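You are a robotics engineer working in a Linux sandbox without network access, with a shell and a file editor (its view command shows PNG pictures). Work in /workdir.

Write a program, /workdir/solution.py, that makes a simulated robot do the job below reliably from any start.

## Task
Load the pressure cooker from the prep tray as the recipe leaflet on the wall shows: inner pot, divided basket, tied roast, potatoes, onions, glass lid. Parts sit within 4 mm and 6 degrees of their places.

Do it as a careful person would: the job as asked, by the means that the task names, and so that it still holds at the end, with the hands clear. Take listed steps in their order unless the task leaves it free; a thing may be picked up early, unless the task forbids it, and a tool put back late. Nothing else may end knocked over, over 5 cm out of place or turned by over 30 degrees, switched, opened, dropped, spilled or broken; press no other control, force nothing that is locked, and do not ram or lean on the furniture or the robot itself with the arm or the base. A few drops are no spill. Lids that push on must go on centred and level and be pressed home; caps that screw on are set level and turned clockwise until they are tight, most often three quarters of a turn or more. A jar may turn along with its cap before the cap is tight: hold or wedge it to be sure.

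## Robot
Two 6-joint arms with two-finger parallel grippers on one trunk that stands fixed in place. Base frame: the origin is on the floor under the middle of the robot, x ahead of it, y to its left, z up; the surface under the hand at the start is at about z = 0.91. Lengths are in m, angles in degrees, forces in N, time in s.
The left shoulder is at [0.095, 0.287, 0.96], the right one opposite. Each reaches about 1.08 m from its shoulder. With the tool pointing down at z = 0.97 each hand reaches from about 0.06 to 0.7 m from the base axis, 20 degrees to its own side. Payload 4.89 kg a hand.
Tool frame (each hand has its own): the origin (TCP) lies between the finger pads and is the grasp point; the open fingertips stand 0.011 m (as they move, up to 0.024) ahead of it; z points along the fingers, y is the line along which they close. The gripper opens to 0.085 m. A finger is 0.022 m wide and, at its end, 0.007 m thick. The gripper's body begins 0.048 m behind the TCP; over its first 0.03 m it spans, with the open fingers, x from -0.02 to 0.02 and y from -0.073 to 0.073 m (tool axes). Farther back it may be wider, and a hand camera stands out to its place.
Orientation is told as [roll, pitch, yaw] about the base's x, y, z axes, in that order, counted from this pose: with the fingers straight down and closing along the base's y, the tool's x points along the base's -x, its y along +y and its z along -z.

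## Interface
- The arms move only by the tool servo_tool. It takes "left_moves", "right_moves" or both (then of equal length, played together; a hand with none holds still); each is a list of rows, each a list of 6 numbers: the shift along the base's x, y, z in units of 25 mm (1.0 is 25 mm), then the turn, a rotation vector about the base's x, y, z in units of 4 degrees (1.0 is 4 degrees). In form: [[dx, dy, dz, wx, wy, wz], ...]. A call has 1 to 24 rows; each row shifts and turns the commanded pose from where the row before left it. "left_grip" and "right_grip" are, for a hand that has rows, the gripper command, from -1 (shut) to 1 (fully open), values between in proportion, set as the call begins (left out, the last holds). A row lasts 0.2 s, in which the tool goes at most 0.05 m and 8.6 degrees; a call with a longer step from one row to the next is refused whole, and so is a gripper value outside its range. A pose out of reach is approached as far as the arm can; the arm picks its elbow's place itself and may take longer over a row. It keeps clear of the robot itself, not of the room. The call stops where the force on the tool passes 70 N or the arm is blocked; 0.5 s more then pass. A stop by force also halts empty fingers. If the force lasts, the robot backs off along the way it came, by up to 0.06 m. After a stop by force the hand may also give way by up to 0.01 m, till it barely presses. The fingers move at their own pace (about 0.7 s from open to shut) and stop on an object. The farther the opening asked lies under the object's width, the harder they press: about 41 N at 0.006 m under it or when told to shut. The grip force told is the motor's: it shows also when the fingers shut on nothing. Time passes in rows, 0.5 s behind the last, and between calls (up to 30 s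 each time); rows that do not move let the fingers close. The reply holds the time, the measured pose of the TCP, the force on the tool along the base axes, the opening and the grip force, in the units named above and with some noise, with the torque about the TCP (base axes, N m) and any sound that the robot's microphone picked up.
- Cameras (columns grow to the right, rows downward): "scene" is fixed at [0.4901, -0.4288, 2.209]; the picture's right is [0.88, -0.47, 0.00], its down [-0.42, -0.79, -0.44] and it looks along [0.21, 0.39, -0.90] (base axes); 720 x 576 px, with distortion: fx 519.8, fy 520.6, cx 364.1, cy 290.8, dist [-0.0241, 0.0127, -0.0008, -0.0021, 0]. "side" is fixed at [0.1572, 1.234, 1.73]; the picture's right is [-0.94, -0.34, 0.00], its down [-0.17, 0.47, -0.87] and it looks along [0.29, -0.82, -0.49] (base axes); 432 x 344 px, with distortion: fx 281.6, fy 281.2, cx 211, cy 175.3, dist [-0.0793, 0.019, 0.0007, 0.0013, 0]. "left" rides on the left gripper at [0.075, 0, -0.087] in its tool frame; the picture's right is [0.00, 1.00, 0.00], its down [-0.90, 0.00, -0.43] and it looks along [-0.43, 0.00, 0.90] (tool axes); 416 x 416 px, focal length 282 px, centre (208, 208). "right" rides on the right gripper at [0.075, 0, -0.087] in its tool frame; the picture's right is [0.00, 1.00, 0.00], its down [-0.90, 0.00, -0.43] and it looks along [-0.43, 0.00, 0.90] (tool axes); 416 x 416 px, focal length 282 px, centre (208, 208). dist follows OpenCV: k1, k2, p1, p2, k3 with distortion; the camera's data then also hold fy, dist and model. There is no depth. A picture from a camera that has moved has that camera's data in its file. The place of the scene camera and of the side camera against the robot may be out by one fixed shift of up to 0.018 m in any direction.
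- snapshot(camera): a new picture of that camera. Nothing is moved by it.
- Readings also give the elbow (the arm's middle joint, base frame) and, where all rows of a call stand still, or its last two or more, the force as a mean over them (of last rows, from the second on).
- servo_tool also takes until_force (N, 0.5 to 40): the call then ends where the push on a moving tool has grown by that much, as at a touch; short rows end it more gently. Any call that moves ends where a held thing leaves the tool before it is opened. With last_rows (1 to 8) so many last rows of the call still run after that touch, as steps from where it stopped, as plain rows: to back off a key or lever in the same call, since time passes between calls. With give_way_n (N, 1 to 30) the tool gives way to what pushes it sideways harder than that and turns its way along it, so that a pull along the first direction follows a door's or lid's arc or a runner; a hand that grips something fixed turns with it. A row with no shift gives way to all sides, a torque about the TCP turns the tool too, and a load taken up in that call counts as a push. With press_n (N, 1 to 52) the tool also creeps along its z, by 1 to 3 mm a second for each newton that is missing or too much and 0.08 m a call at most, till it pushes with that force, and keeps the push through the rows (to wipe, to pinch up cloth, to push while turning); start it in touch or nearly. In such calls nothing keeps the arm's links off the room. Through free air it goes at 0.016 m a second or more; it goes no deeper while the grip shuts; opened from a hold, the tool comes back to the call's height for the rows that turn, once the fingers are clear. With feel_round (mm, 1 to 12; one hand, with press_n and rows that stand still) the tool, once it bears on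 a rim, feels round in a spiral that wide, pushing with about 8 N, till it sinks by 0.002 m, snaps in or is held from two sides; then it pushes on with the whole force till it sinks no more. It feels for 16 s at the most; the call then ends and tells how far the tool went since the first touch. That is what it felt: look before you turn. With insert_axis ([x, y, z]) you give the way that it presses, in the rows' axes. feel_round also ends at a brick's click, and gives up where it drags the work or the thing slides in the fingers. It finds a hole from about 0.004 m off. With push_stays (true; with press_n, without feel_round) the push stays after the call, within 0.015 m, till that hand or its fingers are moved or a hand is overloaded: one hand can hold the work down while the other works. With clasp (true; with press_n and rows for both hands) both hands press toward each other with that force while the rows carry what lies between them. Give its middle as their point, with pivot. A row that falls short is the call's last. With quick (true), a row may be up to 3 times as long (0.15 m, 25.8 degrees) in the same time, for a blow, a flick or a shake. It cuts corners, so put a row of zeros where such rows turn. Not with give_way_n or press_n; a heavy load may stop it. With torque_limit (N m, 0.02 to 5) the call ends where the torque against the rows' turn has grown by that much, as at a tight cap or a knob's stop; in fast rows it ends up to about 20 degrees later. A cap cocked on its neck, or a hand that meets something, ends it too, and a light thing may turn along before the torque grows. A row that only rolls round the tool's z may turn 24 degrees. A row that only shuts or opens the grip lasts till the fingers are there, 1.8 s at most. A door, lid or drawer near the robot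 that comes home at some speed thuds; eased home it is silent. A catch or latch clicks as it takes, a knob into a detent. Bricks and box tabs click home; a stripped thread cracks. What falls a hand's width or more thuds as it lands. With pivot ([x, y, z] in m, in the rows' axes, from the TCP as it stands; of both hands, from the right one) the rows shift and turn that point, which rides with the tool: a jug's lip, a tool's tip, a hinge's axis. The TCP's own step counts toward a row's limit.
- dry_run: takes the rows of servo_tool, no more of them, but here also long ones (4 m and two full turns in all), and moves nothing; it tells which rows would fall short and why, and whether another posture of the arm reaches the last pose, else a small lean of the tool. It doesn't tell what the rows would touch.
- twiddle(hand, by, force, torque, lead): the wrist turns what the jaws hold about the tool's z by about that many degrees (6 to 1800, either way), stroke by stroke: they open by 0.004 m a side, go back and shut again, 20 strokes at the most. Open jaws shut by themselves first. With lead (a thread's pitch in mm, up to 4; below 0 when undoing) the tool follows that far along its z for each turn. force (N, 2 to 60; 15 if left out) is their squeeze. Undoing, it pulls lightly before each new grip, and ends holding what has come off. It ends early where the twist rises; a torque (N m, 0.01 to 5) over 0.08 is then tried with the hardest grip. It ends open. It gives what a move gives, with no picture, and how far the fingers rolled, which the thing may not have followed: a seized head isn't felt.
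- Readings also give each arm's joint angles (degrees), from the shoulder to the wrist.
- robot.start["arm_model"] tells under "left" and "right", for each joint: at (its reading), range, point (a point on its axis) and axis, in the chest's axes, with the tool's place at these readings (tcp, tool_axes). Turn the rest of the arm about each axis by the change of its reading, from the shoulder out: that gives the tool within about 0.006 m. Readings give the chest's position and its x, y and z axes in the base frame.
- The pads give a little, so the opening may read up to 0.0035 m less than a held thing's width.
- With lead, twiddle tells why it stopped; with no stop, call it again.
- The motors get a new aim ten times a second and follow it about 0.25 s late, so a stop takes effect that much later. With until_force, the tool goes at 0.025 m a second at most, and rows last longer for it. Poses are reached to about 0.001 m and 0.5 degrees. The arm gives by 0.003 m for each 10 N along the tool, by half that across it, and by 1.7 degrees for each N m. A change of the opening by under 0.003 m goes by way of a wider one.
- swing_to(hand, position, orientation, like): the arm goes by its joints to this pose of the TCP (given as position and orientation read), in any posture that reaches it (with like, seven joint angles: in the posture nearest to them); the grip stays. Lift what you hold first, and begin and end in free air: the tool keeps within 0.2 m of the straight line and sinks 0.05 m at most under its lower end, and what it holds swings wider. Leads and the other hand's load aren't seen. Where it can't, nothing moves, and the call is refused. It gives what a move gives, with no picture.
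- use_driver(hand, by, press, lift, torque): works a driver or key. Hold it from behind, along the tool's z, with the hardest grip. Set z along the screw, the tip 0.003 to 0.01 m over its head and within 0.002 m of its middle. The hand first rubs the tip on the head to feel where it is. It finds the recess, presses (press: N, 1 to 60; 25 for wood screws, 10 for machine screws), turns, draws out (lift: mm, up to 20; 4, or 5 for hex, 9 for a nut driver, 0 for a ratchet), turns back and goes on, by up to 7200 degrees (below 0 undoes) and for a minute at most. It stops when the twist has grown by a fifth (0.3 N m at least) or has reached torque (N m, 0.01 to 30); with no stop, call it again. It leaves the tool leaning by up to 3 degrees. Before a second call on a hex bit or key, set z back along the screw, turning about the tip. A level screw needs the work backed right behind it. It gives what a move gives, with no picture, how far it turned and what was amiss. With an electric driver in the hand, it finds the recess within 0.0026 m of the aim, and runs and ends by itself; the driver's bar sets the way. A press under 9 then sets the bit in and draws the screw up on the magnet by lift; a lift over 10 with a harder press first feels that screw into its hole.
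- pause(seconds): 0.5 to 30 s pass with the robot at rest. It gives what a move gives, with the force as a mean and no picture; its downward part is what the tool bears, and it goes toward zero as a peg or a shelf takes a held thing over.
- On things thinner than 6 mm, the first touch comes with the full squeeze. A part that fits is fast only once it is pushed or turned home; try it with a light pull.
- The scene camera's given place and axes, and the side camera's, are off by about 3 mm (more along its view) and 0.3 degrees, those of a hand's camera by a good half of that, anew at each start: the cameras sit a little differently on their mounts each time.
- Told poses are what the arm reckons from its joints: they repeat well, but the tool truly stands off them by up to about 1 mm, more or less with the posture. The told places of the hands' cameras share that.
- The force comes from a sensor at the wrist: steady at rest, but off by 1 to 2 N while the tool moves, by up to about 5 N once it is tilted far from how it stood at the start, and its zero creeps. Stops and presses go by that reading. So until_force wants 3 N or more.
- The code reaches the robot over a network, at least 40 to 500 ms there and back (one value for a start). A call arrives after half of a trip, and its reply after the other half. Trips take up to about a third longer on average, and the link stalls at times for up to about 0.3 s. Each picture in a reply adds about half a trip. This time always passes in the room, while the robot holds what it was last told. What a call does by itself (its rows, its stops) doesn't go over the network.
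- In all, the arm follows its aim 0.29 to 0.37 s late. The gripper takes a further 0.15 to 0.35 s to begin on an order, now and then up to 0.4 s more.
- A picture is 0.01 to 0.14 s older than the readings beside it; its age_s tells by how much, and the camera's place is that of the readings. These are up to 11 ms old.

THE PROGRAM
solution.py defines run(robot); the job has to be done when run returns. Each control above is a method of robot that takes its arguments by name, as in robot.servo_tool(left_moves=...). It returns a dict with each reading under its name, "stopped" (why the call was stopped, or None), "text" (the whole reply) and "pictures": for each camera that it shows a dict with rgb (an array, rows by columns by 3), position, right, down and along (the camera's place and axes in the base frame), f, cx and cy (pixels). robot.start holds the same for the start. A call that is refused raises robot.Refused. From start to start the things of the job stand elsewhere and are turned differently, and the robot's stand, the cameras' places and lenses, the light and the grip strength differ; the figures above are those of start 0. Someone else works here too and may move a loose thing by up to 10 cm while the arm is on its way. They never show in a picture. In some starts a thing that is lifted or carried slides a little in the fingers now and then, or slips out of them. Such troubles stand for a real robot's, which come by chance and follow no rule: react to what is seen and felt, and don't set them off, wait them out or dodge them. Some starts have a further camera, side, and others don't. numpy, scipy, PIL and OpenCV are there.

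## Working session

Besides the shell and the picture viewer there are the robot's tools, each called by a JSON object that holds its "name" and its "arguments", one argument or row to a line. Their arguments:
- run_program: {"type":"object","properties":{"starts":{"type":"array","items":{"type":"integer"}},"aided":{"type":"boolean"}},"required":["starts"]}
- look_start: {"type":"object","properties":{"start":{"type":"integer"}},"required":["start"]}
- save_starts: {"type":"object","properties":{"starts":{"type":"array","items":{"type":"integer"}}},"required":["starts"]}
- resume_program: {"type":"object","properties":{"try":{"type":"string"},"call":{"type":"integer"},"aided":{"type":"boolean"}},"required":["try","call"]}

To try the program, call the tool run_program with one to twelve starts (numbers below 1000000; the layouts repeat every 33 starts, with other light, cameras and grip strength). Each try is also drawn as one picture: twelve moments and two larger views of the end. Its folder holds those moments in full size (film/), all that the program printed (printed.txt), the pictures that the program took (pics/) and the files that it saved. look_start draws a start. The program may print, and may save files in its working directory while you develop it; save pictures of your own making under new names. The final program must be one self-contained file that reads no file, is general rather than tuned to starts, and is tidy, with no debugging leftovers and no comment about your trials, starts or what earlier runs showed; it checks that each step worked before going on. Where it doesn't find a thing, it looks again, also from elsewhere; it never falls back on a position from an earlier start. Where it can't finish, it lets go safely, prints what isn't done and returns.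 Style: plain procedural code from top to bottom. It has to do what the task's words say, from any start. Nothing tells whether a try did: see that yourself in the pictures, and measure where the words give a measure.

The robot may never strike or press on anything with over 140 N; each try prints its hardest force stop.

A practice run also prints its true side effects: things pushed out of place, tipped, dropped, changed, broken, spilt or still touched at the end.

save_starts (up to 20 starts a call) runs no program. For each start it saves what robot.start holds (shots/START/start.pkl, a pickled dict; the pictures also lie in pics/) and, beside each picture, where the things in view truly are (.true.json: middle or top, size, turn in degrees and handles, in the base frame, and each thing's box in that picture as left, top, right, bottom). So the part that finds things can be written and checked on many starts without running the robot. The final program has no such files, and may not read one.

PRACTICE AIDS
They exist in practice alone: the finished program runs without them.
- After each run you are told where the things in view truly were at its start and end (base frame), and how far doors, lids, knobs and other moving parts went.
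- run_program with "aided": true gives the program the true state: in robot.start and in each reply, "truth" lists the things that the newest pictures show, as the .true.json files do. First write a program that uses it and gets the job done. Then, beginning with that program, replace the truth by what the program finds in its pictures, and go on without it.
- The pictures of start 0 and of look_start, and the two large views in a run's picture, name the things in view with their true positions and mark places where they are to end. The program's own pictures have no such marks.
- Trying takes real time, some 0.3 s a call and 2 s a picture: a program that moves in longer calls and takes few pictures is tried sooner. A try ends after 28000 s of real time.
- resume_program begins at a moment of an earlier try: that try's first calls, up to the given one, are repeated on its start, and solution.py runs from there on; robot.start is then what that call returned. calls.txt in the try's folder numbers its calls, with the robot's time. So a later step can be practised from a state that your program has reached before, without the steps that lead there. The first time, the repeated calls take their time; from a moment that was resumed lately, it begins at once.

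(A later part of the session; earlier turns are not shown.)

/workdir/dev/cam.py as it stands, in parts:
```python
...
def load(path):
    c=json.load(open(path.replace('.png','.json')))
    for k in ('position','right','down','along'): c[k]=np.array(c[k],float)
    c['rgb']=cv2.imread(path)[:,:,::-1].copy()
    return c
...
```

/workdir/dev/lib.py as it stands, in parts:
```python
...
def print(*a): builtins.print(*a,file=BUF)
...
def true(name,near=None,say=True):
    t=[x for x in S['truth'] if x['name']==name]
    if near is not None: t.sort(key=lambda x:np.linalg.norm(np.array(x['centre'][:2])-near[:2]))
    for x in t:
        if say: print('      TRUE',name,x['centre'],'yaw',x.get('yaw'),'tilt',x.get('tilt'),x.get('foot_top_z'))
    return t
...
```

```bash
cd /workdir; cat dev/h.py; cat dev/lm.py; cat dev/st.py; cat dev/t6.py; cat dev/t9.py; cat dev/clear.py
```

```text
import sys; sys.path.insert(0,'/workdir/dev')
from lm import *
from vis import *
import vis,os
from st import hand
np.set_printoptions(precision=1,suppress=True,linewidth=200)
MF='/workdir/dev/mounts.pkl'
MOUNT=pickle.load(open(MF,'rb')) if os.path.exists(MF) else {}
WID={'survey':.085,'panel':.085,'cooker':.085,'pot':.085,'pot pre':.04,'pot shut':.013,'pot held':.013,'pot over':.013,'pot placed':.085,'basket':.085,'basket pre':.035,'basket placed':.085,'divider':.085,'divider pre':.03,'divider placed':.085,'roast':.085,'roast pre':.085,'roast placed':.085,'veg':.085,'veg pre':.062,'veg placed':.085,'lid':.085,'lid pre':.065,'lid placed':.085}
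def V(e,mount=True):
    p,R=hand(e['pic']); k=e['tag'].split()[0]
    w=e.get('width',WID.get(e['tag'],{'basket':.008,'divider':.008,'roast':.056,'veg':.045,'lid':.045}.get(k,0.013)))
    m=MOUNT.get((e['run'],e['cam']),np.zeros(3)) if mount else np.zeros(3)
    v=make_view(e['pic'],p,R,w,np.array(m)); v['tcp'],v['turn'],v['rgb']=p,R,e['pic']['rgb']; return v
def T(e,name,near=None):
    t=[x for x in e['truth'] if x['name']==name]
    if near is not None: t.sort(key=lambda x:np.linalg.norm(np.array(x['centre'])-near))
    return t
def draw(v,model,place,turn,sc=2,crop=None,g=0.7):
    im=cv2.resize((255*(v['rgb']/255.)**g*(0.6+0.4*v['free'][...,None])).astype(np.uint8),None,fx=sc,fy=sc,interpolation=cv2.INTER_CUBIC); A=[]
    for part in model:
        u,n=trace(part,v,place[None],turn.as_matrix()[None]); A.append(u[0])
        for q in u[0]: cv2.circle(im,(int((q[0]+.5)*sc*4),int((q[1]+.5)*sc*4)),4,(0,255,0),-1,shift=2)
    if crop:
        A=np.vstack(A); c=np.clip(((A.max(0)+A.min(0))/2*sc).astype(int),crop//2,416*sc-crop//2); im=im[c[1]-crop//2:c[1]+crop//2,c[0]-crop//2:c[0]+crop//2]
    return im
exec(open('/workdir/dev/models.py').read())
NAME=dict(cooker='pressure cooker',pot='inner pot',basket='roasting basket',divider='basket divider',roast='tied roast',potato='red potato',onion='white onion',lid='glass lid')
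DZ=dict(cooker=0.121,pot=0.083,basket=-0.065,divider=-0.041,lid=-0.0245)
def wrap(a,p=360): return (a+p/2)%p-p/2
def tpose(kind,t):
    yaw=wrap(t['yaw']+(0 if kind=='roast' else 90),180) if kind in('basket','divider','roast') else 0
    return np.r_[np.array(t['centre'])+[0,0,DZ.get(kind,0)],0,0,yaw]
def target(e,kind):
    c=e['pic']; t=T(e,NAME[kind])
    if not t: return None
    def d(x):
        r=np.array(x['centre'])-c['position']; return np.linalg.norm(r-(r@c['along'])*c['along'])
    p,R=hand(c)
    if e['tag'].split()[-1] in('pre','held','shut','over'): d=lambda x:np.linalg.norm(np.array(x['centre'])-p+R.apply([0,0,0.06 if 'pre' in e['tag'] else 0.016]))
    t=min(t,key=d)
    return None if kind in('potato','onion') and e['tag']!='veg placed' and d(t)>0.04 else t
REST=dict(cooker=1.152,pot=1.075,basket=0.913,divider=0.914,roast=0.942,potato=0.934,onion=0.935,lid=0.91)
def views(E):
    W={}
    g=np.array([[x,y,0.91] for x in np.arange(0.33,0.62,.01) for y in np.arange(-0.6,1,.01)])
    for e in E:
        e['v']=v=V(e)
        if e['tag']=='survey': u=project(v,g); W.setdefault((e['run'],e['cam']),[]).append(sample(v['tones'],u[sample(v['free'],u)>.99]))
    W={k:np.median(np.vstack(w),0) for k,w in W.items()}
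    for e in E: e['v']['counter']=W[e['run'],e['cam']]
import sys,pickle,cv2,numpy as np,glob
def logs(run): 
    out=[]
    for f in sorted(glob.glob(f'/workdir/runs/{run}*/log.pkl')):
        for e in pickle.load(open(f,'rb')):
            e['run']=f.split('/')[-2]; c=e['pic']
            for k in ('position','right','down','along'): c[k]=np.array(c[k],float)
            out.append(e)
    return out
def mont(ims,cols,sc=1,out='/workdir/view/a.png',labels=None,flip=True):
    r=[]
    for i,im in enumerate(ims):
        im=np.ascontiguousarray(im[::-1,::-1,::-1] if flip else im[:,:,::-1]); im=cv2.resize(im,None,fx=sc,fy=sc,interpolation=cv2.INTER_CUBIC if sc>1 else cv2.INTER_AREA)
        if labels: cv2.putText(im,labels[i],(3,im.shape[0]-5),0,0.45,(0,255,255),1)
        r.append(im)
    H=max(i.shape[0] for i in r); W=max(i.shape[1] for i in r)
    r=[np.pad(i,((0,H-i.shape[0]),(0,W-i.shape[1]),(0,0))) for i in r]
    while len(r)%cols: r.append(r[0]*0)
    cv2.imwrite(out,np.vstack([np.hstack(r[i:i+cols]) for i in range(0,len(r),cols)]))
if __name__=='__main__':
    E=logs(sys.argv[1]); sc=float(sys.argv[2]); cols=int(sys.argv[3]); keys=sys.argv[4:]
    E=[e for e in E if e['tag'] in keys or str(e['call']) in keys]
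    mont([e['pic']['rgb'] for e in E],cols,sc,labels=[f"{e['run'][9:]} {e['call']} {e['tag']}" for e in E])
import sys; sys.path.insert(0,'/workdir/dev')
from lm import *
from lib import rpy,heading,Rot,CAM
def hand(c):
    ex=np.array([0.9026,0,0.4305]); M=np.array([c['down'],c['right'],c['along']]).T@np.array([ex,[0,1,0],[0.4305,0,-0.9026]])
    R=Rot.from_matrix(M); return c['position']-R.apply(CAM),R
if __name__=='__main__':
  E=logs(sys.argv[1]); last=None; pre,name=sys.argv[2:4]
  C={e['run']:np.array([t for t in e['truth'] if t['name']=='pressure cooker'][0]['centre'])*[1,1,0] for e in E if e['tag']=='cooker'}
  for e in E:
    if e['tag'].split()[0]==pre and e['tag'].split()[-1] in sys.argv[4:]:
        p,R=hand(e['pic']); v=[t for t in e['truth'] if t['name']==name]
        if not v: continue
        v=min(v,key=lambda t:np.linalg.norm(t['centre']-p))
        if e['run']!=last: print('\n',e['run'][9:],end=' '); last=e['run']
        k=e['tag'].split()[-1]; I=lambda a:str(np.round(np.array(a)*1000).astype(int).tolist()).replace(' ','')
        print('|',k,I(R.inv().apply(v['centre']-p)) if k in('shut','held') else I(v['centre']-C[e['run']]),'t%d'%v['tilt'],('y%d'%v['yaw'] if k=='placed' else 'p%d'%round(R.as_euler('xyz',degrees=True)[1])),('z%.3f'%p[2] if k=='in' else ''),end=' ')
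from h import *
import time
E=[e for r in sys.argv[1].split(',') for e in logs(r) if e['tag']=='survey']
for kind in sys.argv[2:]:
    good=[];bad=[];miss=[];t0=time.time()
    for run in sorted({e['run'] for e in E}):
        F=[dict(e) for e in E if e['run']==run][:5]; views(F); vs=[e['v'] for e in F]
        tr=[t for e in F for t in T(e,NAME[kind])] or [dict(centre=np.array(T(F[2],'glass lid')[0]['centre'])+[0.011,-0.296,0])]
        tr=np.unique(np.array([t['centre'][:2] for t in tr]).round(2),axis=0)
        box=dict(cooker=(0.8,0.25,0.2,0.35),pot=(0.48,0.6,0.2,0.38),lid=(0.78,0.55,0.2,0.35),basket=(0.47,0.3,0.2,0.35)).get(kind,(0.47,-0.1,0.2,0.55)); R=search(kind,vs,np.array([*box[:2],REST[kind]]),box[2:],8); hit=np.zeros(len(tr),bool); fb=True
        for p,_,s in R:
            d=np.linalg.norm(tr-p[:2],axis=1)<0.015; hit|=d
            if d.any(): good.append(s)
            elif fb: bad.append((round(s,2),run[9:],p[:2].round(2).tolist())); fb=False
        if not hit.all(): miss.append((run,tr[~hit].tolist()))
    print(kind,'true',np.sort(good)[:4].round(2).tolist(),'med %.2f'%np.median(good),'false',[(float(a),b,c) for a,b,c in sorted(bad)[::-1][:3]],'miss',miss,'%.0fs'%(time.time()-t0),flush=True)
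from h import *
ims=[];lab=[]
def tw(R,*rows): return np.array([np.r_[R.apply(r[:3]),R.apply(r[3:])] for r in rows])
TX,TZ,RY,RX,TY=[.002,0,0,0,0,0],[0,0,.002,0,0,0],[0,0,0,0,1.5,0],[0,0,0,1.5,0,0],[0,.002,0,0,0,0]
for run,kind,pre,dofs in (('013','pot','pot',(TX,TZ,RY,RX)),('011','basket','basket',(TX,TZ,RY)),('011','divider','divider',(TX,TZ)),('011','roast','roast',(TX,TZ,RY)),('011','potato','veg',(TX,TZ)),('011','onion','veg',(TX,TZ)),('011','lid','lid',(TX,TZ,RY))):
    res=[];rec=[]
    for e in logs(run):
        k=e['tag'].split()
        if k[0]!=pre or k[-1] not in('shut','held','over') or e['run']=='011_start8': continue
        t=target(e,kind)
        if t is None: continue
        v=V(e); p,R=v['tcp'],v['turn']; p0=tpose(kind,t)
        if k[-1]=='shut': nom=R.inv().apply(p0[:3]-p),R.inv()*rpy(0,0,p0[5]); continue
        if pre=='veg' and np.linalg.norm(p0[:3]-p)>0.03: continue
        q,Q,s=refine(MODELS[kind],[v],p+R.apply(nom[0]),R*nom[1],tw(R,*dofs),p,span=3 if len(dofs)<4 else 2)
        c=q-Q.apply([0,0,DZ.get(kind,0)]); tilt=np.degrees(np.arccos(Q.apply([0,0,1])[2]))
        res.append(np.r_[R.inv().apply(c-t['centre'])*1000,0 if pre=='veg' else tilt-t['tilt'],s]); rec.append((v,q,Q,e))
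    r=np.array(res); print(f'{kind:8s} n={len(r)} mean',r[:,:4].mean(0),'sd',r[:,:4].std(0),'max',abs(r[:,:4]).max(0),'score %.2f..%.2f'%(r[:,4].min(),r[:,4].max()))
    v,q,Q,e=rec[np.linalg.norm(r[:,:3],axis=1).argmax()]; ims.append(cv2.resize(draw(v,MODELS[kind],q,Q,1),(312,312),interpolation=cv2.INTER_AREA)); lab.append(e['run'][9:]+e['tag'])
    if kind=='pot': ims.append(cv2.resize(draw(v,MODELS[kind],v['tcp']+v['turn'].apply(nom[0]),v['turn']*nom[1],1),(312,312),interpolation=cv2.INTER_AREA)); lab.append('nominal')
mont(ims,4,labels=lab)
import numpy as np
from scipy.spatial.transform import Rotation as Rot
rpy=lambda r,p,y:Rot.from_euler('xyz',[r,p,y],degrees=True)
def box(x,y,z,s=0.004):
    g=[np.linspace(a,b,max(2,int(abs(b-a)/s)+1)) for a,b in (x,y,z)]
    P=np.stack(np.meshgrid(*g,indexing='ij'),-1); m=np.ones(P.shape[:3],bool); m[1:-1,1:-1,1:-1]=0
    return P[m]
def link(a,b,hx,r):
    out=[]
    for t in np.linspace(0,1,12):
        c=np.array(a)*(1-t)+np.array(b)*t
        for x in (-hx,0,hx):
            for q in np.arange(0,6.28,0.785): out.append([x,c[0]+r*np.cos(q),c[1]+r*np.sin(q)])
    return np.array(out)
def tip(w): return 0.024-0.0572*(1-np.cos(np.arcsin((w/2-0.005)/0.0572)))
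def gripper(w):
    a=w/2; t=-tip(w)
    F=np.vstack([box((-.011,.011),(a,a+.007),(t,t+.038)),box((-.011,.011),(a,a+.0135),(t+.007,t+.04)),
       link((a+.008,t+.047),(a+.025,t+.051),0.014,0.006),link((a+.025,t+.051),(0.057+0.24*a,0.0615+0.55*a),0.007,0.006),link((a+.0075,t+.047),(0.0127,0.08),0.0185,0.005),link((0.057+0.24*a,0.0615+0.55*a),(0.03,0.085),0.009,0.006)])
    th=np.arange(0,6.28,0.2); base=np.vstack([np.c_[0.0375*np.cos(th),0.0375*np.sin(th),np.full(len(th),z)] for z in (0.1,0.115,0.13,0.15,0.17)])
    cam=rpy(0,-25.5,0).apply(box((-.0125,.0125),(-.0175,.0175),(-.0125,.0125),0.008))+[-0.081,0,0.098]
    return np.vstack([F,F*[1,-1,1],box((-.015,.015),(-.03,.03),(.048,.1),0.01),base,cam,box((.028,.055),(-.018,.018),(.082,.12),0.008)])
def dbox(P,c,h):
    d=np.abs(P-c)-h; return np.linalg.norm(np.maximum(d,0),axis=-1)+np.minimum(d.max(-1),0)
def scene(P,others=(),roast=True,div=True):
    A=np.abs(P); A[...,2]=P[...,2]; r=np.hypot(P[...,0],P[...,1]); Q=np.stack([r,P[...,2]],-1)
    D={'wall':dbox(Q,np.array([0.096,1.0]),np.array([0.002,0.069])),'pot':dbox(Q,np.array([0.138,1.0]),np.array([0.03,0.161])),
       'grip':dbox(A,np.array([0.0905,0,1.09]),np.array([0.004,0.019,0.04])),'guide':dbox(A,np.array([0.085,0.035,1.0]),np.array([0.007,0.007,0.063]))}
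    if div: D.update(plate=dbox(A,np.array([0,0.035,1.0]),np.array([0.0845,0.0015,0.07])),tab=dbox(A,np.array([0,0.035,1.082]),np.array([0.02,0.004,0.014])))
    if roast: D['roast']=dbox(P,np.array([0,0,1.042]),np.array([0.0495,0.0115,0.01]))-0.018
    for i,o in enumerate(others): D['veg%d'%i]=np.linalg.norm(P-o,axis=-1)-0.023
    return {k:v.min() for k,v in D.items()}
if __name__=='__main__':
    G=np.vstack([gripper(0.045),gripper(0.052)])
    for name,others in (('first',[]),('second',[np.array([-0.026,0.063,1.036])])):
        res=[]
        for yaw in range(20,161,10):
            for pit in (-12,-8,-4,0,4):
                for roll in (-20,-10,-5,0,5,10):
                    R=rpy(roll,pit,yaw); W=R.apply(G+[0,0,0.016])+[0.026,0.063,1.036]
                    best=None
                    for h in np.arange(0.06,-0.001,-0.003):
                        d=scene(W+[0,0,h],others)
                        if min(d.values())<0.002: break
                        best=h
                    if best is not None: res.append((round(best,3),yaw,pit,roll,min(d,key=d.get)))
        res.sort(); print(name,res[:22])
```

View /workdir/start0/pics/000_scene.png

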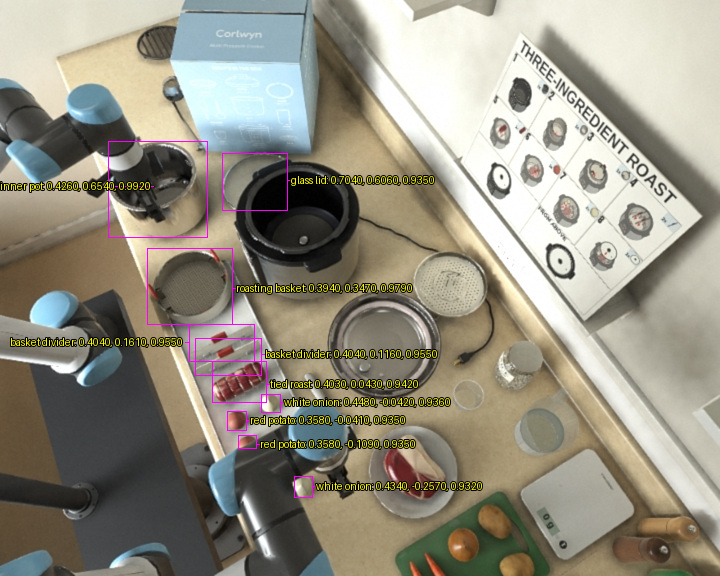

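```bash
cd /workdir; ls shots | wc -l; ls shots/0 shots/0/pics; cat > /tmp/rng.py <<'E'
import json,glob,numpy as np
for n in range(33):
    seen={}
    for f in glob.glob(f'/workdir/shots/{n}/pics/*.true.json')+glob.glob(f'/workdir/shots/{n}/*.true.json'):
        t=json.load(open(f)); t=t if isinstance(t,list) else t['things']
        for x in t:
            k=x['name']; c=tuple(np.round(x['centre'][:3],3)) if 'centre' in x else None
            if c: seen.setdefault(k,{})[c]=x.get('yaw')
    s=lambda k,y=False:' '.join('(%.2f,%.2f%s)'%(c[0],c[1],',%d'%v if y else '') for c,v in sorted(seen.get(k,{}).items(),key=lambda i:-i[0][1]))
    print(n,'P',s('inner pot'),'B',s('roasting basket',1),'D',s('basket divider',1),'R',s('tied roast',1),'po',s('red potato'),'on',s('white onion'),'L',s('glass lid',1))
E
python3 /tmp/rng.py
```

```text
33
shots/0:
pics
start.pkl

shots/0/pics:
000_left.json
000_left.png
000_left.true.json
000_right.json
000_right.png
000_right.true.json
000_scene.json
000_scene.png
000_scene.true.json
000_side.json
000_side.png
000_side.true.json
0 P (0.43,0.65) B (0.39,0.35,97) D (0.40,0.16,-90) (0.40,0.12,-90) R (0.40,0.04,2) po (0.36,-0.04) (0.36,-0.11) on (0.45,-0.04) (0.43,-0.26) L (0.70,0.61,-90)
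1 P (0.43,0.71) B (0.42,0.45,93) D (0.41,0.22,-89) (0.41,0.18,-89) R (0.41,0.11,3) po (0.36,0.02) (0.46,-0.05) on (0.46,0.02) (0.46,-0.28) L (0.70,0.66,-90)
2 P (0.48,0.52) B (0.41,0.14,81) D (0.45,0.01,-89) (0.46,-0.04,-89) R (0.46,-0.11,3) po (0.41,-0.19) (0.53,-0.38) on (0.50,-0.19) (0.41,-0.27) L (0.75,0.46,-90)
3 P (0.48,0.41) B (0.42,0.09,24) D (0.45,-0.06,-90) (0.45,-0.11,-90) R (0.45,-0.18,2) po (0.41,-0.27) (0.52,-0.48) on (0.49,-0.27) (0.50,-0.33) L (0.75,0.36,-90)
4 P (0.48,0.71) B (0.47,0.34,-90) D (0.47,0.20,-90) (0.47,0.16,-90) R (0.47,0.09,2) po (0.42,0.00) (0.34,-0.10) on (0.51,0.00) (0.48,-0.18) L (0.76,0.66,-90)
5 P (0.48,0.71) B (0.47,0.34,-90) D (0.47,0.20,-90) (0.47,0.16,-90) R (0.47,0.09,2) po (0.42,0.00) (0.45,-0.18) on (0.51,0.00) (0.46,-0.08) L (0.76,0.66,-90)
6 P (0.59,0.67) B (0.55,0.39,-5) D (0.56,0.14,-91) (0.56,0.10,-91) R (0.55,0.03,1) po (0.51,-0.06) (0.60,-0.28) on (0.60,-0.06) (0.60,-0.13) L (0.85,0.61,-90)
7 P (0.48,0.50) B (0.46,0.21,20) D (0.47,0.01,-90) (0.47,-0.04,-90) R (0.47,-0.11,2) po (0.42,-0.20) (0.43,-0.37) on (0.51,-0.20) (0.53,-0.27) L (0.75,0.46,-90)
8 P (0.53,0.45) B (0.51,0.10,-90) D (0.51,-0.04,-90) (0.51,-0.09,-90) R (0.51,-0.16,2) po (0.47,-0.25) (0.47,-0.45) on (0.56,-0.24) (0.58,-0.46) L (0.80,0.41,-90)
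9 P (0.48,0.81) B (0.41,0.49,102) D (0.45,0.31,-89) (0.45,0.27,-89) R (0.46,0.19,3) po (0.41,0.11) (0.52,-0.08) on (0.50,0.11) (0.52,0.02) L (0.76,0.76,-90)
10 P (0.44,0.61) B (0.38,0.36,114) D (0.40,0.11,-91) (0.40,0.07,-91) R (0.37,0.00,177) po (0.35,-0.09) (0.31,-0.17) on (0.44,-0.09) (0.45,-0.27) L (0.70,0.56,-90)
11 P (0.40,0.85) B (0.37,0.46,14) D (0.40,0.28,-91) (0.40,0.23,-91) R (0.40,0.16,1) po (0.35,0.07) (0.34,-0.01) on (0.44,0.07) (0.49,-0.14) L (0.70,0.71,-90)
12 P (0.53,0.74) B (0.47,0.42,175) D (0.52,0.26,-90) (0.52,0.21,-90) R (0.52,0.14,2) po (0.47,0.05) (0.49,-0.10) on (0.56,-0.01) (0.57,-0.14) L (0.81,0.71,-90)
13 P (0.48,0.74) B (0.47,0.47,94) D (0.47,0.26,-90) (0.47,0.21,-90) R (0.47,0.14,2) po (0.42,0.05) (0.39,-0.12) on (0.51,0.05) (0.52,-0.11) L (0.76,0.71,-90)
14 P (0.53,0.47) B (0.50,0.16,73) D (0.52,-0.04,-90) (0.52,-0.09,-90) R (0.52,-0.16,2) po (0.47,-0.25) (0.56,-0.42) on (0.56,-0.25) (0.56,-0.32) L (0.80,0.41,-90)
15 P (0.48,0.76) B (0.47,0.40,-90) D (0.47,0.26,-90) (0.47,0.21,-90) R (0.47,0.14,2) po (0.42,0.05) (0.49,-0.17) on (0.52,-0.02) (0.39,-0.12) L (0.76,0.71,-90)
16 P (0.48,0.41) B (0.45,0.14,81) D (0.47,-0.10,-90) (0.47,-0.14,-90) R (0.47,-0.21,2) po (0.42,-0.30) (0.40,-0.46) on (0.54,-0.31) (0.50,-0.51) L (0.75,0.36,-90)
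17 P (0.48,0.70) B (0.42,0.42,-91) D (0.47,0.20,-90) (0.47,0.16,-90) R (0.47,0.09,2) po (0.42,0.00) (0.48,-0.19) on (0.51,0.00) (0.49,-0.07) L (0.76,0.66,-90)
18 P (0.53,0.56) B (0.49,0.21,64) D (0.52,0.06,-90) (0.52,0.01,-90) R (0.52,-0.06,2) po (0.47,-0.15) (0.40,-0.27) on (0.56,-0.15) (0.60,-0.37) L (0.81,0.51,-90)
19 P (0.49,0.67) B (0.45,0.36,21) D (0.47,0.15,-90) (0.47,0.11,-90) R (0.47,0.04,2) po (0.42,-0.05) (0.49,-0.29) on (0.51,-0.05) (0.51,-0.21) L (0.76,0.61,-90)
20 P (0.48,0.52) B (0.46,0.17,-91) D (0.45,0.03,-91) (0.45,-0.02,-91) R (0.45,-0.09,1) po (0.40,-0.17) (0.40,-0.42) on (0.49,-0.18) (0.50,-0.37) L (0.75,0.46,-90)
21 P (0.53,0.47) B (0.48,0.22,-91) D (0.52,-0.04,-90) (0.52,-0.09,-90) R (0.52,-0.16,2) po (0.47,-0.25) (0.47,-0.43) on (0.56,-0.25) (0.56,-0.32) L (0.80,0.41,-90)
22 P (0.48,0.71) B (0.42,0.44,162) D (0.45,0.21,-91) (0.45,0.17,-91) R (0.45,0.10,1) po (0.40,0.01) (0.49,-0.23) on (0.49,0.01) (0.50,-0.13) L (0.76,0.66,-90)
23 P (0.56,0.71) B (0.56,0.37,-92) D (0.55,0.23,-92) (0.55,0.18,-92) R (0.54,0.11,171) po (0.50,0.03) (0.56,-0.14) on (0.59,0.02) (0.62,-0.15) L (0.85,0.66,-90)
24 P (0.43,0.46) B (0.46,0.14,-80) D (0.47,-0.10,-90) (0.47,-0.14,-90) R (0.47,-0.21,2) po (0.42,-0.30) (0.43,-0.52) on (0.53,-0.32) (0.52,-0.51) L (0.75,0.36,-90)
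25 P (0.53,0.46) B (0.48,0.18,-94) D (0.51,-0.04,-90) (0.51,-0.08,-90) R (0.53,-0.14,-175) po (0.47,-0.24) (0.54,-0.49) on (0.58,-0.31) (0.55,-0.41) L (0.80,0.41,-90)
26 P (0.44,0.69) B (0.45,0.35,-89) D (0.46,0.21,-89) (0.46,0.17,-89) R (0.44,0.09,170) po (0.42,0.01) (0.42,-0.06) on (0.51,0.01) (0.43,-0.17) L (0.76,0.66,-90)
27 P (0.48,0.81) B (0.47,0.45,-90) D (0.47,0.30,-90) (0.47,0.26,-90) R (0.47,0.19,2) po (0.42,0.10) (0.36,-0.05) on (0.51,0.10) (0.50,-0.06) L (0.76,0.76,-90)
28 P (0.43,0.75) B (0.41,0.41,-91) D (0.41,0.27,-91) (0.41,0.23,-91) R (0.40,0.15,1) po (0.36,0.07) (0.35,-0.02) on (0.45,0.07) (0.49,-0.17) L (0.70,0.71,-90)
29 P (0.43,0.71) B (0.40,0.35,-97) D (0.41,0.21,-90) (0.41,0.17,-90) R (0.37,0.11,-8) po (0.49,0.10) (0.36,0.01) on (0.45,0.01) (0.47,-0.07) L (0.70,0.66,-90)
30 P (0.55,0.64) B (0.55,0.25,-91) D (0.55,0.11,-91) (0.55,0.07,-91) R (0.55,-0.00,1) po (0.50,-0.09) (0.58,-0.33) on (0.59,-0.09) (0.61,-0.17) L (0.85,0.56,-90)
31 P (0.48,0.67) B (0.46,0.36,-167) D (0.47,0.15,-90) (0.47,0.11,-90) R (0.47,0.04,2) po (0.42,-0.05) (0.55,-0.27) on (0.51,-0.05) (0.47,-0.19) L (0.76,0.61,-90)
32 P (0.43,0.69) B (0.41,0.44,83) D (0.41,0.20,-90) (0.41,0.16,-90) R (0.41,0.09,2) po (0.37,0.00) (0.40,-0.15) on (0.46,0.00) (0.46,-0.20) L (0.70,0.66,-90)
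```

```bash
cd /workdir; ls runs/011_start1; head -c 5000 runs/011_start1/notes.txt; python3 - <<'E'
import pickle
L=pickle.load(open('/workdir/runs/011_start1/log.pkl','rb'))
print([e['tag'] for e in L])
for t in L[-1]['truth']: print(t)
E
```

```text
calls.txt
film
film.png
log.pkl
notes.txt
pics
printed.txt
solution.py
      TRUE pressure cooker [0.715, 0.36, 1.031] yaw -92.0 tilt 0 [0.91, 1.153]
      TRUE inner pot [0.428, 0.713, 0.992] yaw -81.0 tilt 0 [0.91, 1.075]
      TRUE inner pot [0.428, 0.713, 0.992] yaw -81.0 tilt 0 [0.91, 1.075]
#21 pot at t 49.5 p [0.3166, 0.7128, 1.0673] o [-20.0, 0.1, 90.0] err [-0.4 -0.2  0.3] F [-0.9, -0.9, 0.2] T [0.06, -0.09, 0.08] w 0.0405 0.0 []
#22 shut t 51.5 p [0.3168, 0.7129, 1.0676] o [-20.1, 0.1, 90.0] err [-0.2 -0.1  0.6] F [-0.3, -1.2, 2.7] T [0.09, -0.1, 0.06] w 0.0123 36.6 []
      TRUE inner pot [0.428, 0.713, 0.992] yaw -81.0 tilt 0 [0.91, 1.075]
   OFF pot shut [ 0.0002 -0.0784 -0.1092] w 0.0123 36.6
      TRUE inner pot [0.425, 0.714, 1.028] yaw -81.0 tilt 2 [0.941, 1.115]
   OFF pot held [-0.     -0.0765 -0.1102] w 0.0123 36.9
      TRUE inner pot [0.426, 0.359, 1.259] yaw -81.0 tilt 1 [1.175, 1.343]
   OFF pot held [-0.0006 -0.0764 -0.1098] w 0.0123 36.9
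#29 over t 72.6 p [0.6059, 0.3589, 1.3237] o [-19.8, -0.1, 90.4] err [ 0.3 -1.7 -0.4] F [-1.1, -0.7, -7.1] T [0.04, 0.65, 0.05] w 0.0123 36.8 []
      TRUE inner pot [0.712, 0.36, 1.237] yaw -81.0 tilt 4 [1.145, 1.33]
   OFF pot over [ 0.0002 -0.0705 -0.1175] w 0.0123 36.8
#32 in t 80.5 p [0.6084, 0.359, 1.1961] o [-19.9, -0.3, 89.9] err [ 0.8 -0.8 -0.2] F [-0.8, -0.8, -7.6] T [0.09, 0.67, 0.06] w 0.0123 37.3 []
   STOP stopped in row 10 (left hand): the force on the tool changed by as much as was asked; the 
#33 in t 83.3 p [0.6074, 0.3597, 1.1764] o [-20.2, -0.2, 89.9] err [ 0.8 -0.2 15.1] F [-1.0, -1.1, -4.2] T [-0.08, 0.46, 0.02] w 0.0123 36.7 []
      TRUE inner pot [0.712, 0.36, 1.237] yaw -81.0 tilt 4 [1.145, 1.33]
#35 open t 87.7 p [0.6068, 0.3605, 1.1818] o [-20.2, 0.2, 89.8] err [-0.6  0.8  2.4] F [-1.3, -0.8, 2.1] T [0.08, -0.15, 0.04] w 0.0401 0.1 []
      TRUE inner pot [0.71, 0.359, 1.078] yaw -81.0 tilt 0 [0.996, 1.161]
   RES pot [-0.005 -0.001]
#41 pushed t 105.6 p [0.8073, 0.3785, 1.1769] o [0.0, 0.1, -78.7] err [-0.4 -0.   0.9] F [-2.5, -1.3, 1.0] T [0.04, 0.04, 0.03] w 0.0 29.7 []
      TRUE inner pot [0.713, 0.36, 1.078] yaw -81.0 tilt 0 [0.996, 1.161]
   RES pot nudged [-0.002  0.   ]
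#48 pushed t 123.8 p [0.8089, 0.3604, 1.177] o [0.2, -0.1, -89.9] err [-0.6  0.4  1. ] F [-2.2, -0.8, 1.0] T [-0.03, -0.02, -0.04] w 0.0 30.1 []
      TRUE inner pot [0.714, 0.36, 1.078] yaw -81.0 tilt 0 [0.996, 1.161]
   RES pot nudged [-0.001  0.   ]
      TRUE roasting basket [0.416, 0.45, 0.977] yaw 93.0 tilt 2 [0.908, 1.046]
      TRUE roasting basket [0.416, 0.45, 0.977] yaw 93.0 tilt 2 [0.908, 1.046]
#57 basket at t 145.6 p [0.3263, 0.4463, 1.0514] o [0.0, -0.3, -87.1] err [0.2 1.  0.4] F [0.2, -0.3, 0.8] T [0.03, 0.02, 0.0] w 0.0355 0.1 []
#58 shut t 147.7 p [0.3263, 0.4462, 1.0515] o [0.0, -0.3, -87.1] err [0.2 0.9 0.5] F [0.1, -0.2, 0.4] T [0.04, -0.05, 0.0] w 0.008 36.4 []
      TRUE roasting basket [0.416, 0.45, 0.977] yaw 93.0 tilt 2 [0.908, 1.046]
   OFF basket shut [ 0.0004  0.0898 -0.0745] w 0.008 36.4
   STOP stopped in row 7 (left hand): the held thing left the tool; the commanded pose is now the 
LOST [('inner pot', [0.714, 0.36, 1.078], 0), ('roasting basket', [0.407, 0.452, 0.977], 2), ('basket divider', [0.408, 0.224, 0.955], 0), ('basket divider', [0.409, 0.179, 0.955], 0), ('tied roast', [0.409, 0.106, 0.942], 0), ('red potato', [0.365, 0.021, 0.935], 0), ('white onion', [0.455, 0.022, 0.936], 0), ('red potato', [0.459, -0.052, 0.935], 0), ('white onion', [0.455, -0.279, 0.932], 0), ('glass lid', [0.705, 0.656, 0.935], 0), ('prep tray', [0.409, 0.194, 0.921], 0), ('pressure cooker', [0.715, 0.36, 1.031], 0)]
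Traceback (most recent call last):
  File "solution.py", line 217, in run
    survey(); cooker(); pot(); basket()
                               ~~~~~~^^
  File "solution.py", line 133, in basket
    held(L,go(L,pose(L)[0]+[0,0,0.04],step=0.01)); inhand(L,'roasting basket','basket held')
    ~~~~^^^^^^^^^^^^^^^^^^^^^^^^^^^^^^^^^^^^^^^^^
  File "solution.py", line 98, in held
    if S['now'][h+'_gripper_width']<0.004 or st and 'left the tool' in st: snap(h,'lost'); snap('scene','lost'); print('LOST',[(x['name'],x['centre'],x.get('tilt')) for x in S['truth'] if 'key' not in x['name']]); raise RuntimeError('lost')
                                                                                                                                                                                                                      ^^^^^^^^^^^^^^^^^^^^^^^^^^
RuntimeError: lost

['survey', 'survey', 'survey', 'survey', 'survey', 'panel', 'cooker', 'pot', 'pot pre', 'pot shut', 'pot held', 'pot held', 'pot over', 'pot placed', 'pot placed', 'pot placed', 'basket', 'basket pre', 'basket shut', 'lost', 'lost']
{'name': 'inner pot', 'centre': [0.714, 0.36, 1.078], 'size': [0.242, 0.242, 0.165], 'yaw': -81.0, 'tilt': 0, 'foot_top_z': [0.996, 1.161]}
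{'name': 'roasting basket', 'centre': [0.407, 0.452, 0.977], 'size': [0.196, 0.196, 0.13], 'yaw': 93.0, 'tilt': 2, 'foot_top_z': [0.908, 1.046]}
{'name': 'basket divider', 'centre': [0.408, 0.224, 0.955], 'size': [0.008, 0.169, 0.082], 'yaw': -89.0, 'tilt': 0, 'foot_top_z': [0.914, 0.996]}
{'name': 'basket divider', 'centre': [0.409, 0.179, 0.955], 'size': [0.008, 0.169, 0.082], 'yaw': -89.0, 'tilt': 0, 'foot_top_z': [0.914, 0.996]}
{'name': 'tied roast', 'centre': [0.409, 0.106, 0.942], 'size': [0.135, 0.059, 0.056], 'yaw': 3.0, 'tilt': 0, 'foot_top_z': [0.914, 0.97]}
{'name': 'red potato', 'centre': [0.365, 0.021, 0.935], 'size': [0.046, 0.046, 0.042], 'yaw': -89.0, 'tilt': 0, 'foot_top_z': [0.914, 0.956]}
{'name': 'white onion', 'centre': [0.455, 0.022, 0.936], 'size': [0.046, 0.046, 0.045], 'yaw': -89.0, 'tilt': 0, 'foot_top_z': [0.914, 0.959]}
{'name': 'red potato', 'centre': [0.459, -0.052, 0.935], 'size': [0.046, 0.046, 0.042], 'yaw': -92.0, 'tilt': 0, 'foot_top_z': [0.914, 0.956]}
{'name': 'white onion', 'centre': [0.455, -0.279, 0.932], 'size': [0.046, 0.046, 0.045], 'yaw': -137.0, 'tilt': 0, 'foot_top_z': [0.91, 0.955]}
{'name': 'glass lid', 'centre': [0.705, 0.656, 0.935], 'size': [0.244, 0.244, 0.049], 'yaw': -90.0, 'tilt': 0, 'foot_top_z': [0.91, 0.959], 'handles': [[0.705, 0.656, 0.954]]}
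{'name': 'prep tray', 'centre': [0.409, 0.194, 0.921], 'size': [0.56, 0.212, 0.022], 'yaw': -89.0, 'tilt': 0, 'foot_top_z': [0.91, 0.932]}
{'name': 'pressure cooker', 'centre': [0.715, 0.36, 1.031], 'size': [0.352, 0.312, 0.243], 'yaw': -92.0, 'tilt': 0, 'foot_top_z': [0.91, 1.153], 'handles': [[0.722, 0.525, 1.132], [0.71, 0.195, 1.132]]}
```

```bash
cd /workdir/dev; python3 st.py 011 divider 'basket divider' shut held over placed | cut -c1-330; python3 st.py 011 basket 'roasting basket' shut held over in placed| cut -c1-250; python3 st.py 011 roast 'tied roast' shut held over in placed | cut -c1-250; python3 st.py 011 lid 'glass lid' shut held over in placed | cut -c1-250
```

```text
 10 | shut [0,-1,-49] t0 p0  | held [1,-1,-49] t0 p0  | over [2,34,1121] t0 p0  | placed [2,33,1055] t0 y-92  | shut [1,-1,-50] t1 p0  | held [2,-2,-50] t0 p0  | over [-1,-37,1121] t0 p0  | placed [2,33,1055] t0 y-92  
 13 | shut [0,0,-48] t0 p0  | held [1,1,-52] t1 p0  | over [3,35,1120] t1 p0  | placed [3,35,1055] t0 y-93  | shut [0,0,-49] t0 p0  | held [0,0,-49] t1 p0  | over [-1,-35,1120] t0 p0  | placed [3,35,1055] t0 y-93  
 17 | shut [-1,1,-48] t0 p0  | held [-1,1,-49] t0 p0  | over [1,35,1122] t1 p0  | placed [1,35,1055] t0 y-92  | shut [-1,0,-48] t0 p0  | held [-1,0,-48] t0 p0  | over [-2,-34,1121] t0 p0  | placed [1,35,1055] t0 y-92  
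 21 | shut [-2,0,-49] t0 p-4  | held [-3,0,-48] t0 p-4  | over [-4,35,1120] t0 p-4  | placed [-5,36,1055] t0 y-91  | shut [-6,0,-47] t1 p-9  | held [-6,0,-47] t0 p-9  | over [-6,-35,1121] t0 p-9  | placed [-5,-34,1055] t0 y-91  
 27 | shut [0,0,-49] t0 p0  | held [0,0,-48] t1 p0  | over [3,34,1120] t0 p0  | placed [3,34,1055] t0 y-92  | shut [0,-1,-49] t0 p0  | held [0,-1,-50] t0 p0  | over [1,-35,1121] t0 p0  | placed [3,34,1055] t0 y-92  
 3 | shut [0,0,-49] t0 p0  | held [0,-1,-49] t1 p0  | over [-3,35,1121] t0 p0  | placed [-4,35,1055] t0 y-92  | shut [-2,0,-49] t0 p-4  | held [-2,-1,-49] t0 p-4  | over [-7,-34,1121] t0 p-4  | placed [-7,-34,1055] t0 y-92  
 31 | shut [0,1,-49] t0 p0  | held [0,1,-49] t0 p0  | over [2,35,1121] t0 p0  | placed [2,35,1055] t0 y-92  | shut [0,0,-49] t0 p0  | held [1,1,-49] t0 p0  | over [-1,-35,1121] t0 p0  | placed [0,-34,1055] t0 y-92  
 4 | shut [1,0,-49] t0 p0  | held [1,-1,-49] t0 p0  | over [3,35,1121] t0 p0  | placed [3,35,1055] t0 y-92  | shut [0,0,-49] t0 p0  | held [1,0,-49] t0 p0  | over [0,-36,1121] t0 p0  | placed [0,-35,1055] t0 y-92  
 6 | shut [-3,0,-49] t0 p-4  | held [-4,0,-49] t0 p-4  | over [-4,34,1121] t0 p-4  | placed [-4,35,1055] t0 y-92  | shut [-5,-1,-49] t0 p-6  | held [-5,0,-53] t0 p-6  | over [-7,-35,1121] t0 p-6  | placed [-4,35,1055] t0 y-92  

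 1 | shut [0,90,-75] t2 p0  
 10 | shut [1,90,-76] t2 p0  | held [1,90,-76] t2 p0  | held [1,90,-77] t3 p0  | over [-1,-1,1254] t3 p0  | in [2,0,1070] t4 p0 z1.150 | placed [1,-1,1065] t0 y88  
 13 | shut [1,90,-76] t2 p0  | held [0,90,-77] t2 p0  | held [1,90,-77] t2 p0  | over [-1,1,1255] t3 p0  | in [4,1,1069] t3 p0 z1.149 | placed [2,0,1065] t0 y87  
 17 | shut [-1,-89,-76] t2 p0  | held [-1,-88,-77] t3 p0  | held [0,-88,-80] t2 p0  | over [1,2,1254] t2 p0  | in [4,1,1070] t4 p0 z1.152 | placed [0,0,1065] t0 y-92  
 21 | shut [1,-90,-75] t2 p0  | held [1,-90,-77] t3 p0  | held [1,-89,-77] t3 p0  | over [-11,0,1254] t9 p0  | in [2,-1,1096] t5 p0 z1.177 | placed [-6,1,1065] t0 y-91  
 27 | shut [1,89,-76] t0 p0  | held [1,89,-77] t1 p0  | held [1,89,-78] t1 p0  | over [-1,0,1255] t1 p0  | in [3,0,1068] t3 p0 z1.149 | placed [2,0,1065] t0 y-92  
 3 | shut [0,-90,-77] t0 p0  | held [0,-89,-78] t1 p0  | held [-1,-89,-78] t1 p0  | over [-8,-1,1254] t6 p0  | in [3,0,1089] t4 p0 z1.172 | placed [-5,0,1065] t0 y88  
 31 | shut [2,-90,-76] t0 p0  | held [2,-89,-77] t1 p0  | held [2,-89,-79] t1 p0  | over [0,-1,1255] t2 p0  | in [3,0,1068] t4 p0 z1.151 | placed [1,0,1065] t0 y-92  
 4 | shut [0,90,-77] t0 p0  | held [0,90,-77] t1 p0  | held [0,90,-78] t1 p0  | over [-1,1,1255] t1 p0  | in [3,1,1068] t3 p0 z1.150 | placed [1,0,1065] t0 y-92  
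 6 | shut [0,89,-73] t2 p1  | held [1,89,-73] t1 p0  | held [1,88,-82] t2 p0  | over [-10,-1,1255] t7 p0  | in [2,-1,1105] t5 p0 z1.191 | placed [-5,0,1065] t0 y-92  
 8 | shut [-15,-63,-84] t19 p0  

 10 | shut [32,-1,-28] t0 p-22  | held [32,0,-28] t0 p-22  | over [4,-2,1215] t0 p-22  | in [5,-2,1089] t22 p0 z1.117 | placed [-13,1,1042] t0 y177  
 13 | shut [32,0,-28] t0 p-22  | held [33,0,-29] t0 p-22  | over [4,0,1216] t0 p-22  | in [5,1,1089] t22 p0 z1.118 | placed [-12,0,1042] t0 y-2  
 17 | shut [31,1,-28] t0 p-22  | held [32,1,-28] t0 p-22  | over [3,0,1215] t0 p-22  | in [3,1,1089] t22 p0 z1.117 | placed [-17,0,1042] t0 y-4  
 21 | shut [33,0,-29] t0 p-22  | held [32,0,-29] t0 p-22  | over [-2,0,1216] t0 p-22  | in [-5,1,1082] t35 p0 z1.117 | placed [-21,3,1042] t0 y1  
 27 | shut [33,-1,-28] t0 p-22  | held [33,0,-28] t0 p-22  | over [5,0,1214] t0 p-22  | in [6,0,1090] t22 p0 z1.118 | placed [-13,-4,1042] t0 y-2  
 3 | shut [32,0,-30] t0 p-22  | held [33,-1,-30] t0 p-22  | over [-1,1,1215] t0 p-22  | in [-1,0,1087] t23 p0 z1.117 | placed [-18,3,1042] t0 y-3  
 31 | shut [33,0,-27] t0 p-22  | held [34,0,-27] t0 p-22  | over [4,1,1215] t0 p-22  | in [4,1,1060] t21 p0 z1.087 | placed [-1,1,1042] t0 y-3  
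 4 | shut [34,0,-28] t0 p-22  | held [34,0,-28] t0 p-22  | over [5,-1,1215] t0 p-22  | in [5,0,1089] t22 p0 z1.118 | placed [-12,3,1042] t0 y0  
 6 | shut [32,0,-28] t0 p-22  | held [32,0,-28] t0 p-22  | over [-2,1,1214] t0 p-22  | in [-2,0,1089] t22 p0 z1.117 | placed [-20,3,1042] t0 y-3  

 10 | shut [-4,-1,-29] t0 p-25  | held [-4,-1,-29] t0 p-25  | held [-4,-1,-29] t0 p-25  | over [-1,0,1215] t0 p-25  | in [1,0,1185] t0 p-25 z1.214 | placed [0,0,1184] t3 y-92  
 13 | shut [-5,1,-29] t0 p-25  | held [-6,1,-29] t0 p-25  | held [-5,0,-30] t0 p-25  | over [0,0,1214] t0 p-25  | in [0,0,1185] t1 p-25 z1.214 | placed [0,0,1184] t2 y-92  
 17 | shut [-7,1,-28] t0 p-25  | held [-6,2,-29] t0 p-25  | held [-7,2,-29] t0 p-25  | over [0,0,1214] t0 p-25  | in [0,0,1186] t0 p-25 z1.214 | placed [-1,0,1185] t3 y-93  
 21 | shut [-5,0,-28] t0 p-25  | held [-6,-1,-28] t0 p-25  | held [-5,0,-29] t3 p-25  | over [0,-1,1214] t2 p-25  | in [0,1,1185] t3 p-25 z1.212 | placed [0,1,1185] t3 y-92  
 27 | shut [-6,0,-30] t0 p-25  | held [-6,0,-30] t0 p-25  | held [-5,0,-30] t0 p-25  | over [0,0,1214] t0 p-25  | in [-1,0,1185] t1 p-25 z1.215 | placed [-2,0,1184] t2 y-92  
 3 | shut [-5,0,-29] t0 p-25  | held [-5,0,-28] t0 p-25  | held [-4,-1,-30] t2 p-25  | over [-1,1,1215] t2 p-25  | in [0,0,1185] t2 p-25 z1.213 | placed [-1,0,1185] t3 y-92  
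 31 | shut [-5,1,-29] t0 p-25  | held [-4,1,-28] t0 p-25  | held [-5,0,-29] t2 p-25  | over [0,1,1214] t1 p-25  | in [1,1,1185] t2 p-25 z1.214 | placed [0,1,1184] t3 y-92  
 4 | shut [-6,-1,-29] t0 p-25  | held [-6,-1,-30] t1 p-25  | held [-5,-1,-30] t3 p-25  | over [0,0,1214] t3 p-25  | in [-1,0,1185] t2 p-25 z1.214 | placed [-1,0,1184] t2 y-92  
 6 | shut [-5,0,-28] t0 p-25  | held [-6,0,-28] t0 p-25  | held [-6,0,-28] t0 p-25  | over [0,0,1215] t0 p-25  | in [0,0,1185] t1 p-25 z1.213 | placed [0,0,1184] t3 y-92  
```

```bash
cd /workdir/dev; python3 lm.py 011_start4 0.75 4 'cooker' 'pot placed' 'basket placed' 'divider placed' 'roast placed' 'veg placed' 'lid over' 'lid placed'; grep -h "RES veg" ../runs/011_start{4,10,13,17,21}/notes.txt | cut -c1-150
```

```text
   RES veg [array([ 0.0254, -0.0682,  1.035 ])]
   RES veg [array([-0.0277, -0.067 ,  1.036 ]), array([ 0.0254, -0.0682,  1.035 ])]
   RES veg [array([0.0237, 0.0669, 1.036 ])]
   RES veg [array([-0.0224,  0.0673,  1.036 ]), array([0.0237, 0.0669, 1.036 ])]
   RES veg [array([ 0.0244, -0.0672,  1.035 ])]
   RES veg [array([-0.0257, -0.0659,  1.035 ]), array([ 0.0264, -0.0681,  1.035 ])]
   RES veg [array([0.0227, 0.0668, 1.036 ])]
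   RES veg [array([-0.0233,  0.0652,  1.036 ]), array([0.0256, 0.0679, 1.036 ])]
   RES veg [array([ 0.0304, -0.0635,  1.035 ])]
   RES veg [array([-0.0164, -0.069 ,  1.036 ]), array([ 0.0304, -0.0635,  1.035 ])]
   RES veg [array([0.0235, 0.0673, 1.036 ])]
   RES veg [array([-0.0235,  0.0669,  1.036 ]), array([0.0235, 0.0673, 1.036 ])]
   RES veg [array([ 0.0223, -0.0653,  1.035 ])]
   RES veg [array([-0.0299, -0.0621,  1.035 ]), array([ 0.0223, -0.0653,  1.035 ])]
   RES veg [array([0.0227, 0.0658, 1.036 ])]
   RES veg [array([-0.0244,  0.0682,  1.036 ]), array([0.0257, 0.0669, 1.036 ])]
   RES veg [array([ 0.0222, -0.0696,  1.035 ])]
   RES veg [array([-0.0268, -0.0675,  1.035 ]), array([ 0.0242, -0.0676,  1.035 ])]
   RES veg [array([0.0238, 0.0684, 1.036 ])]
   RES veg [array([-0.0291,  0.0635,  1.036 ]), array([0.0248, 0.0684, 1.036 ])]
```

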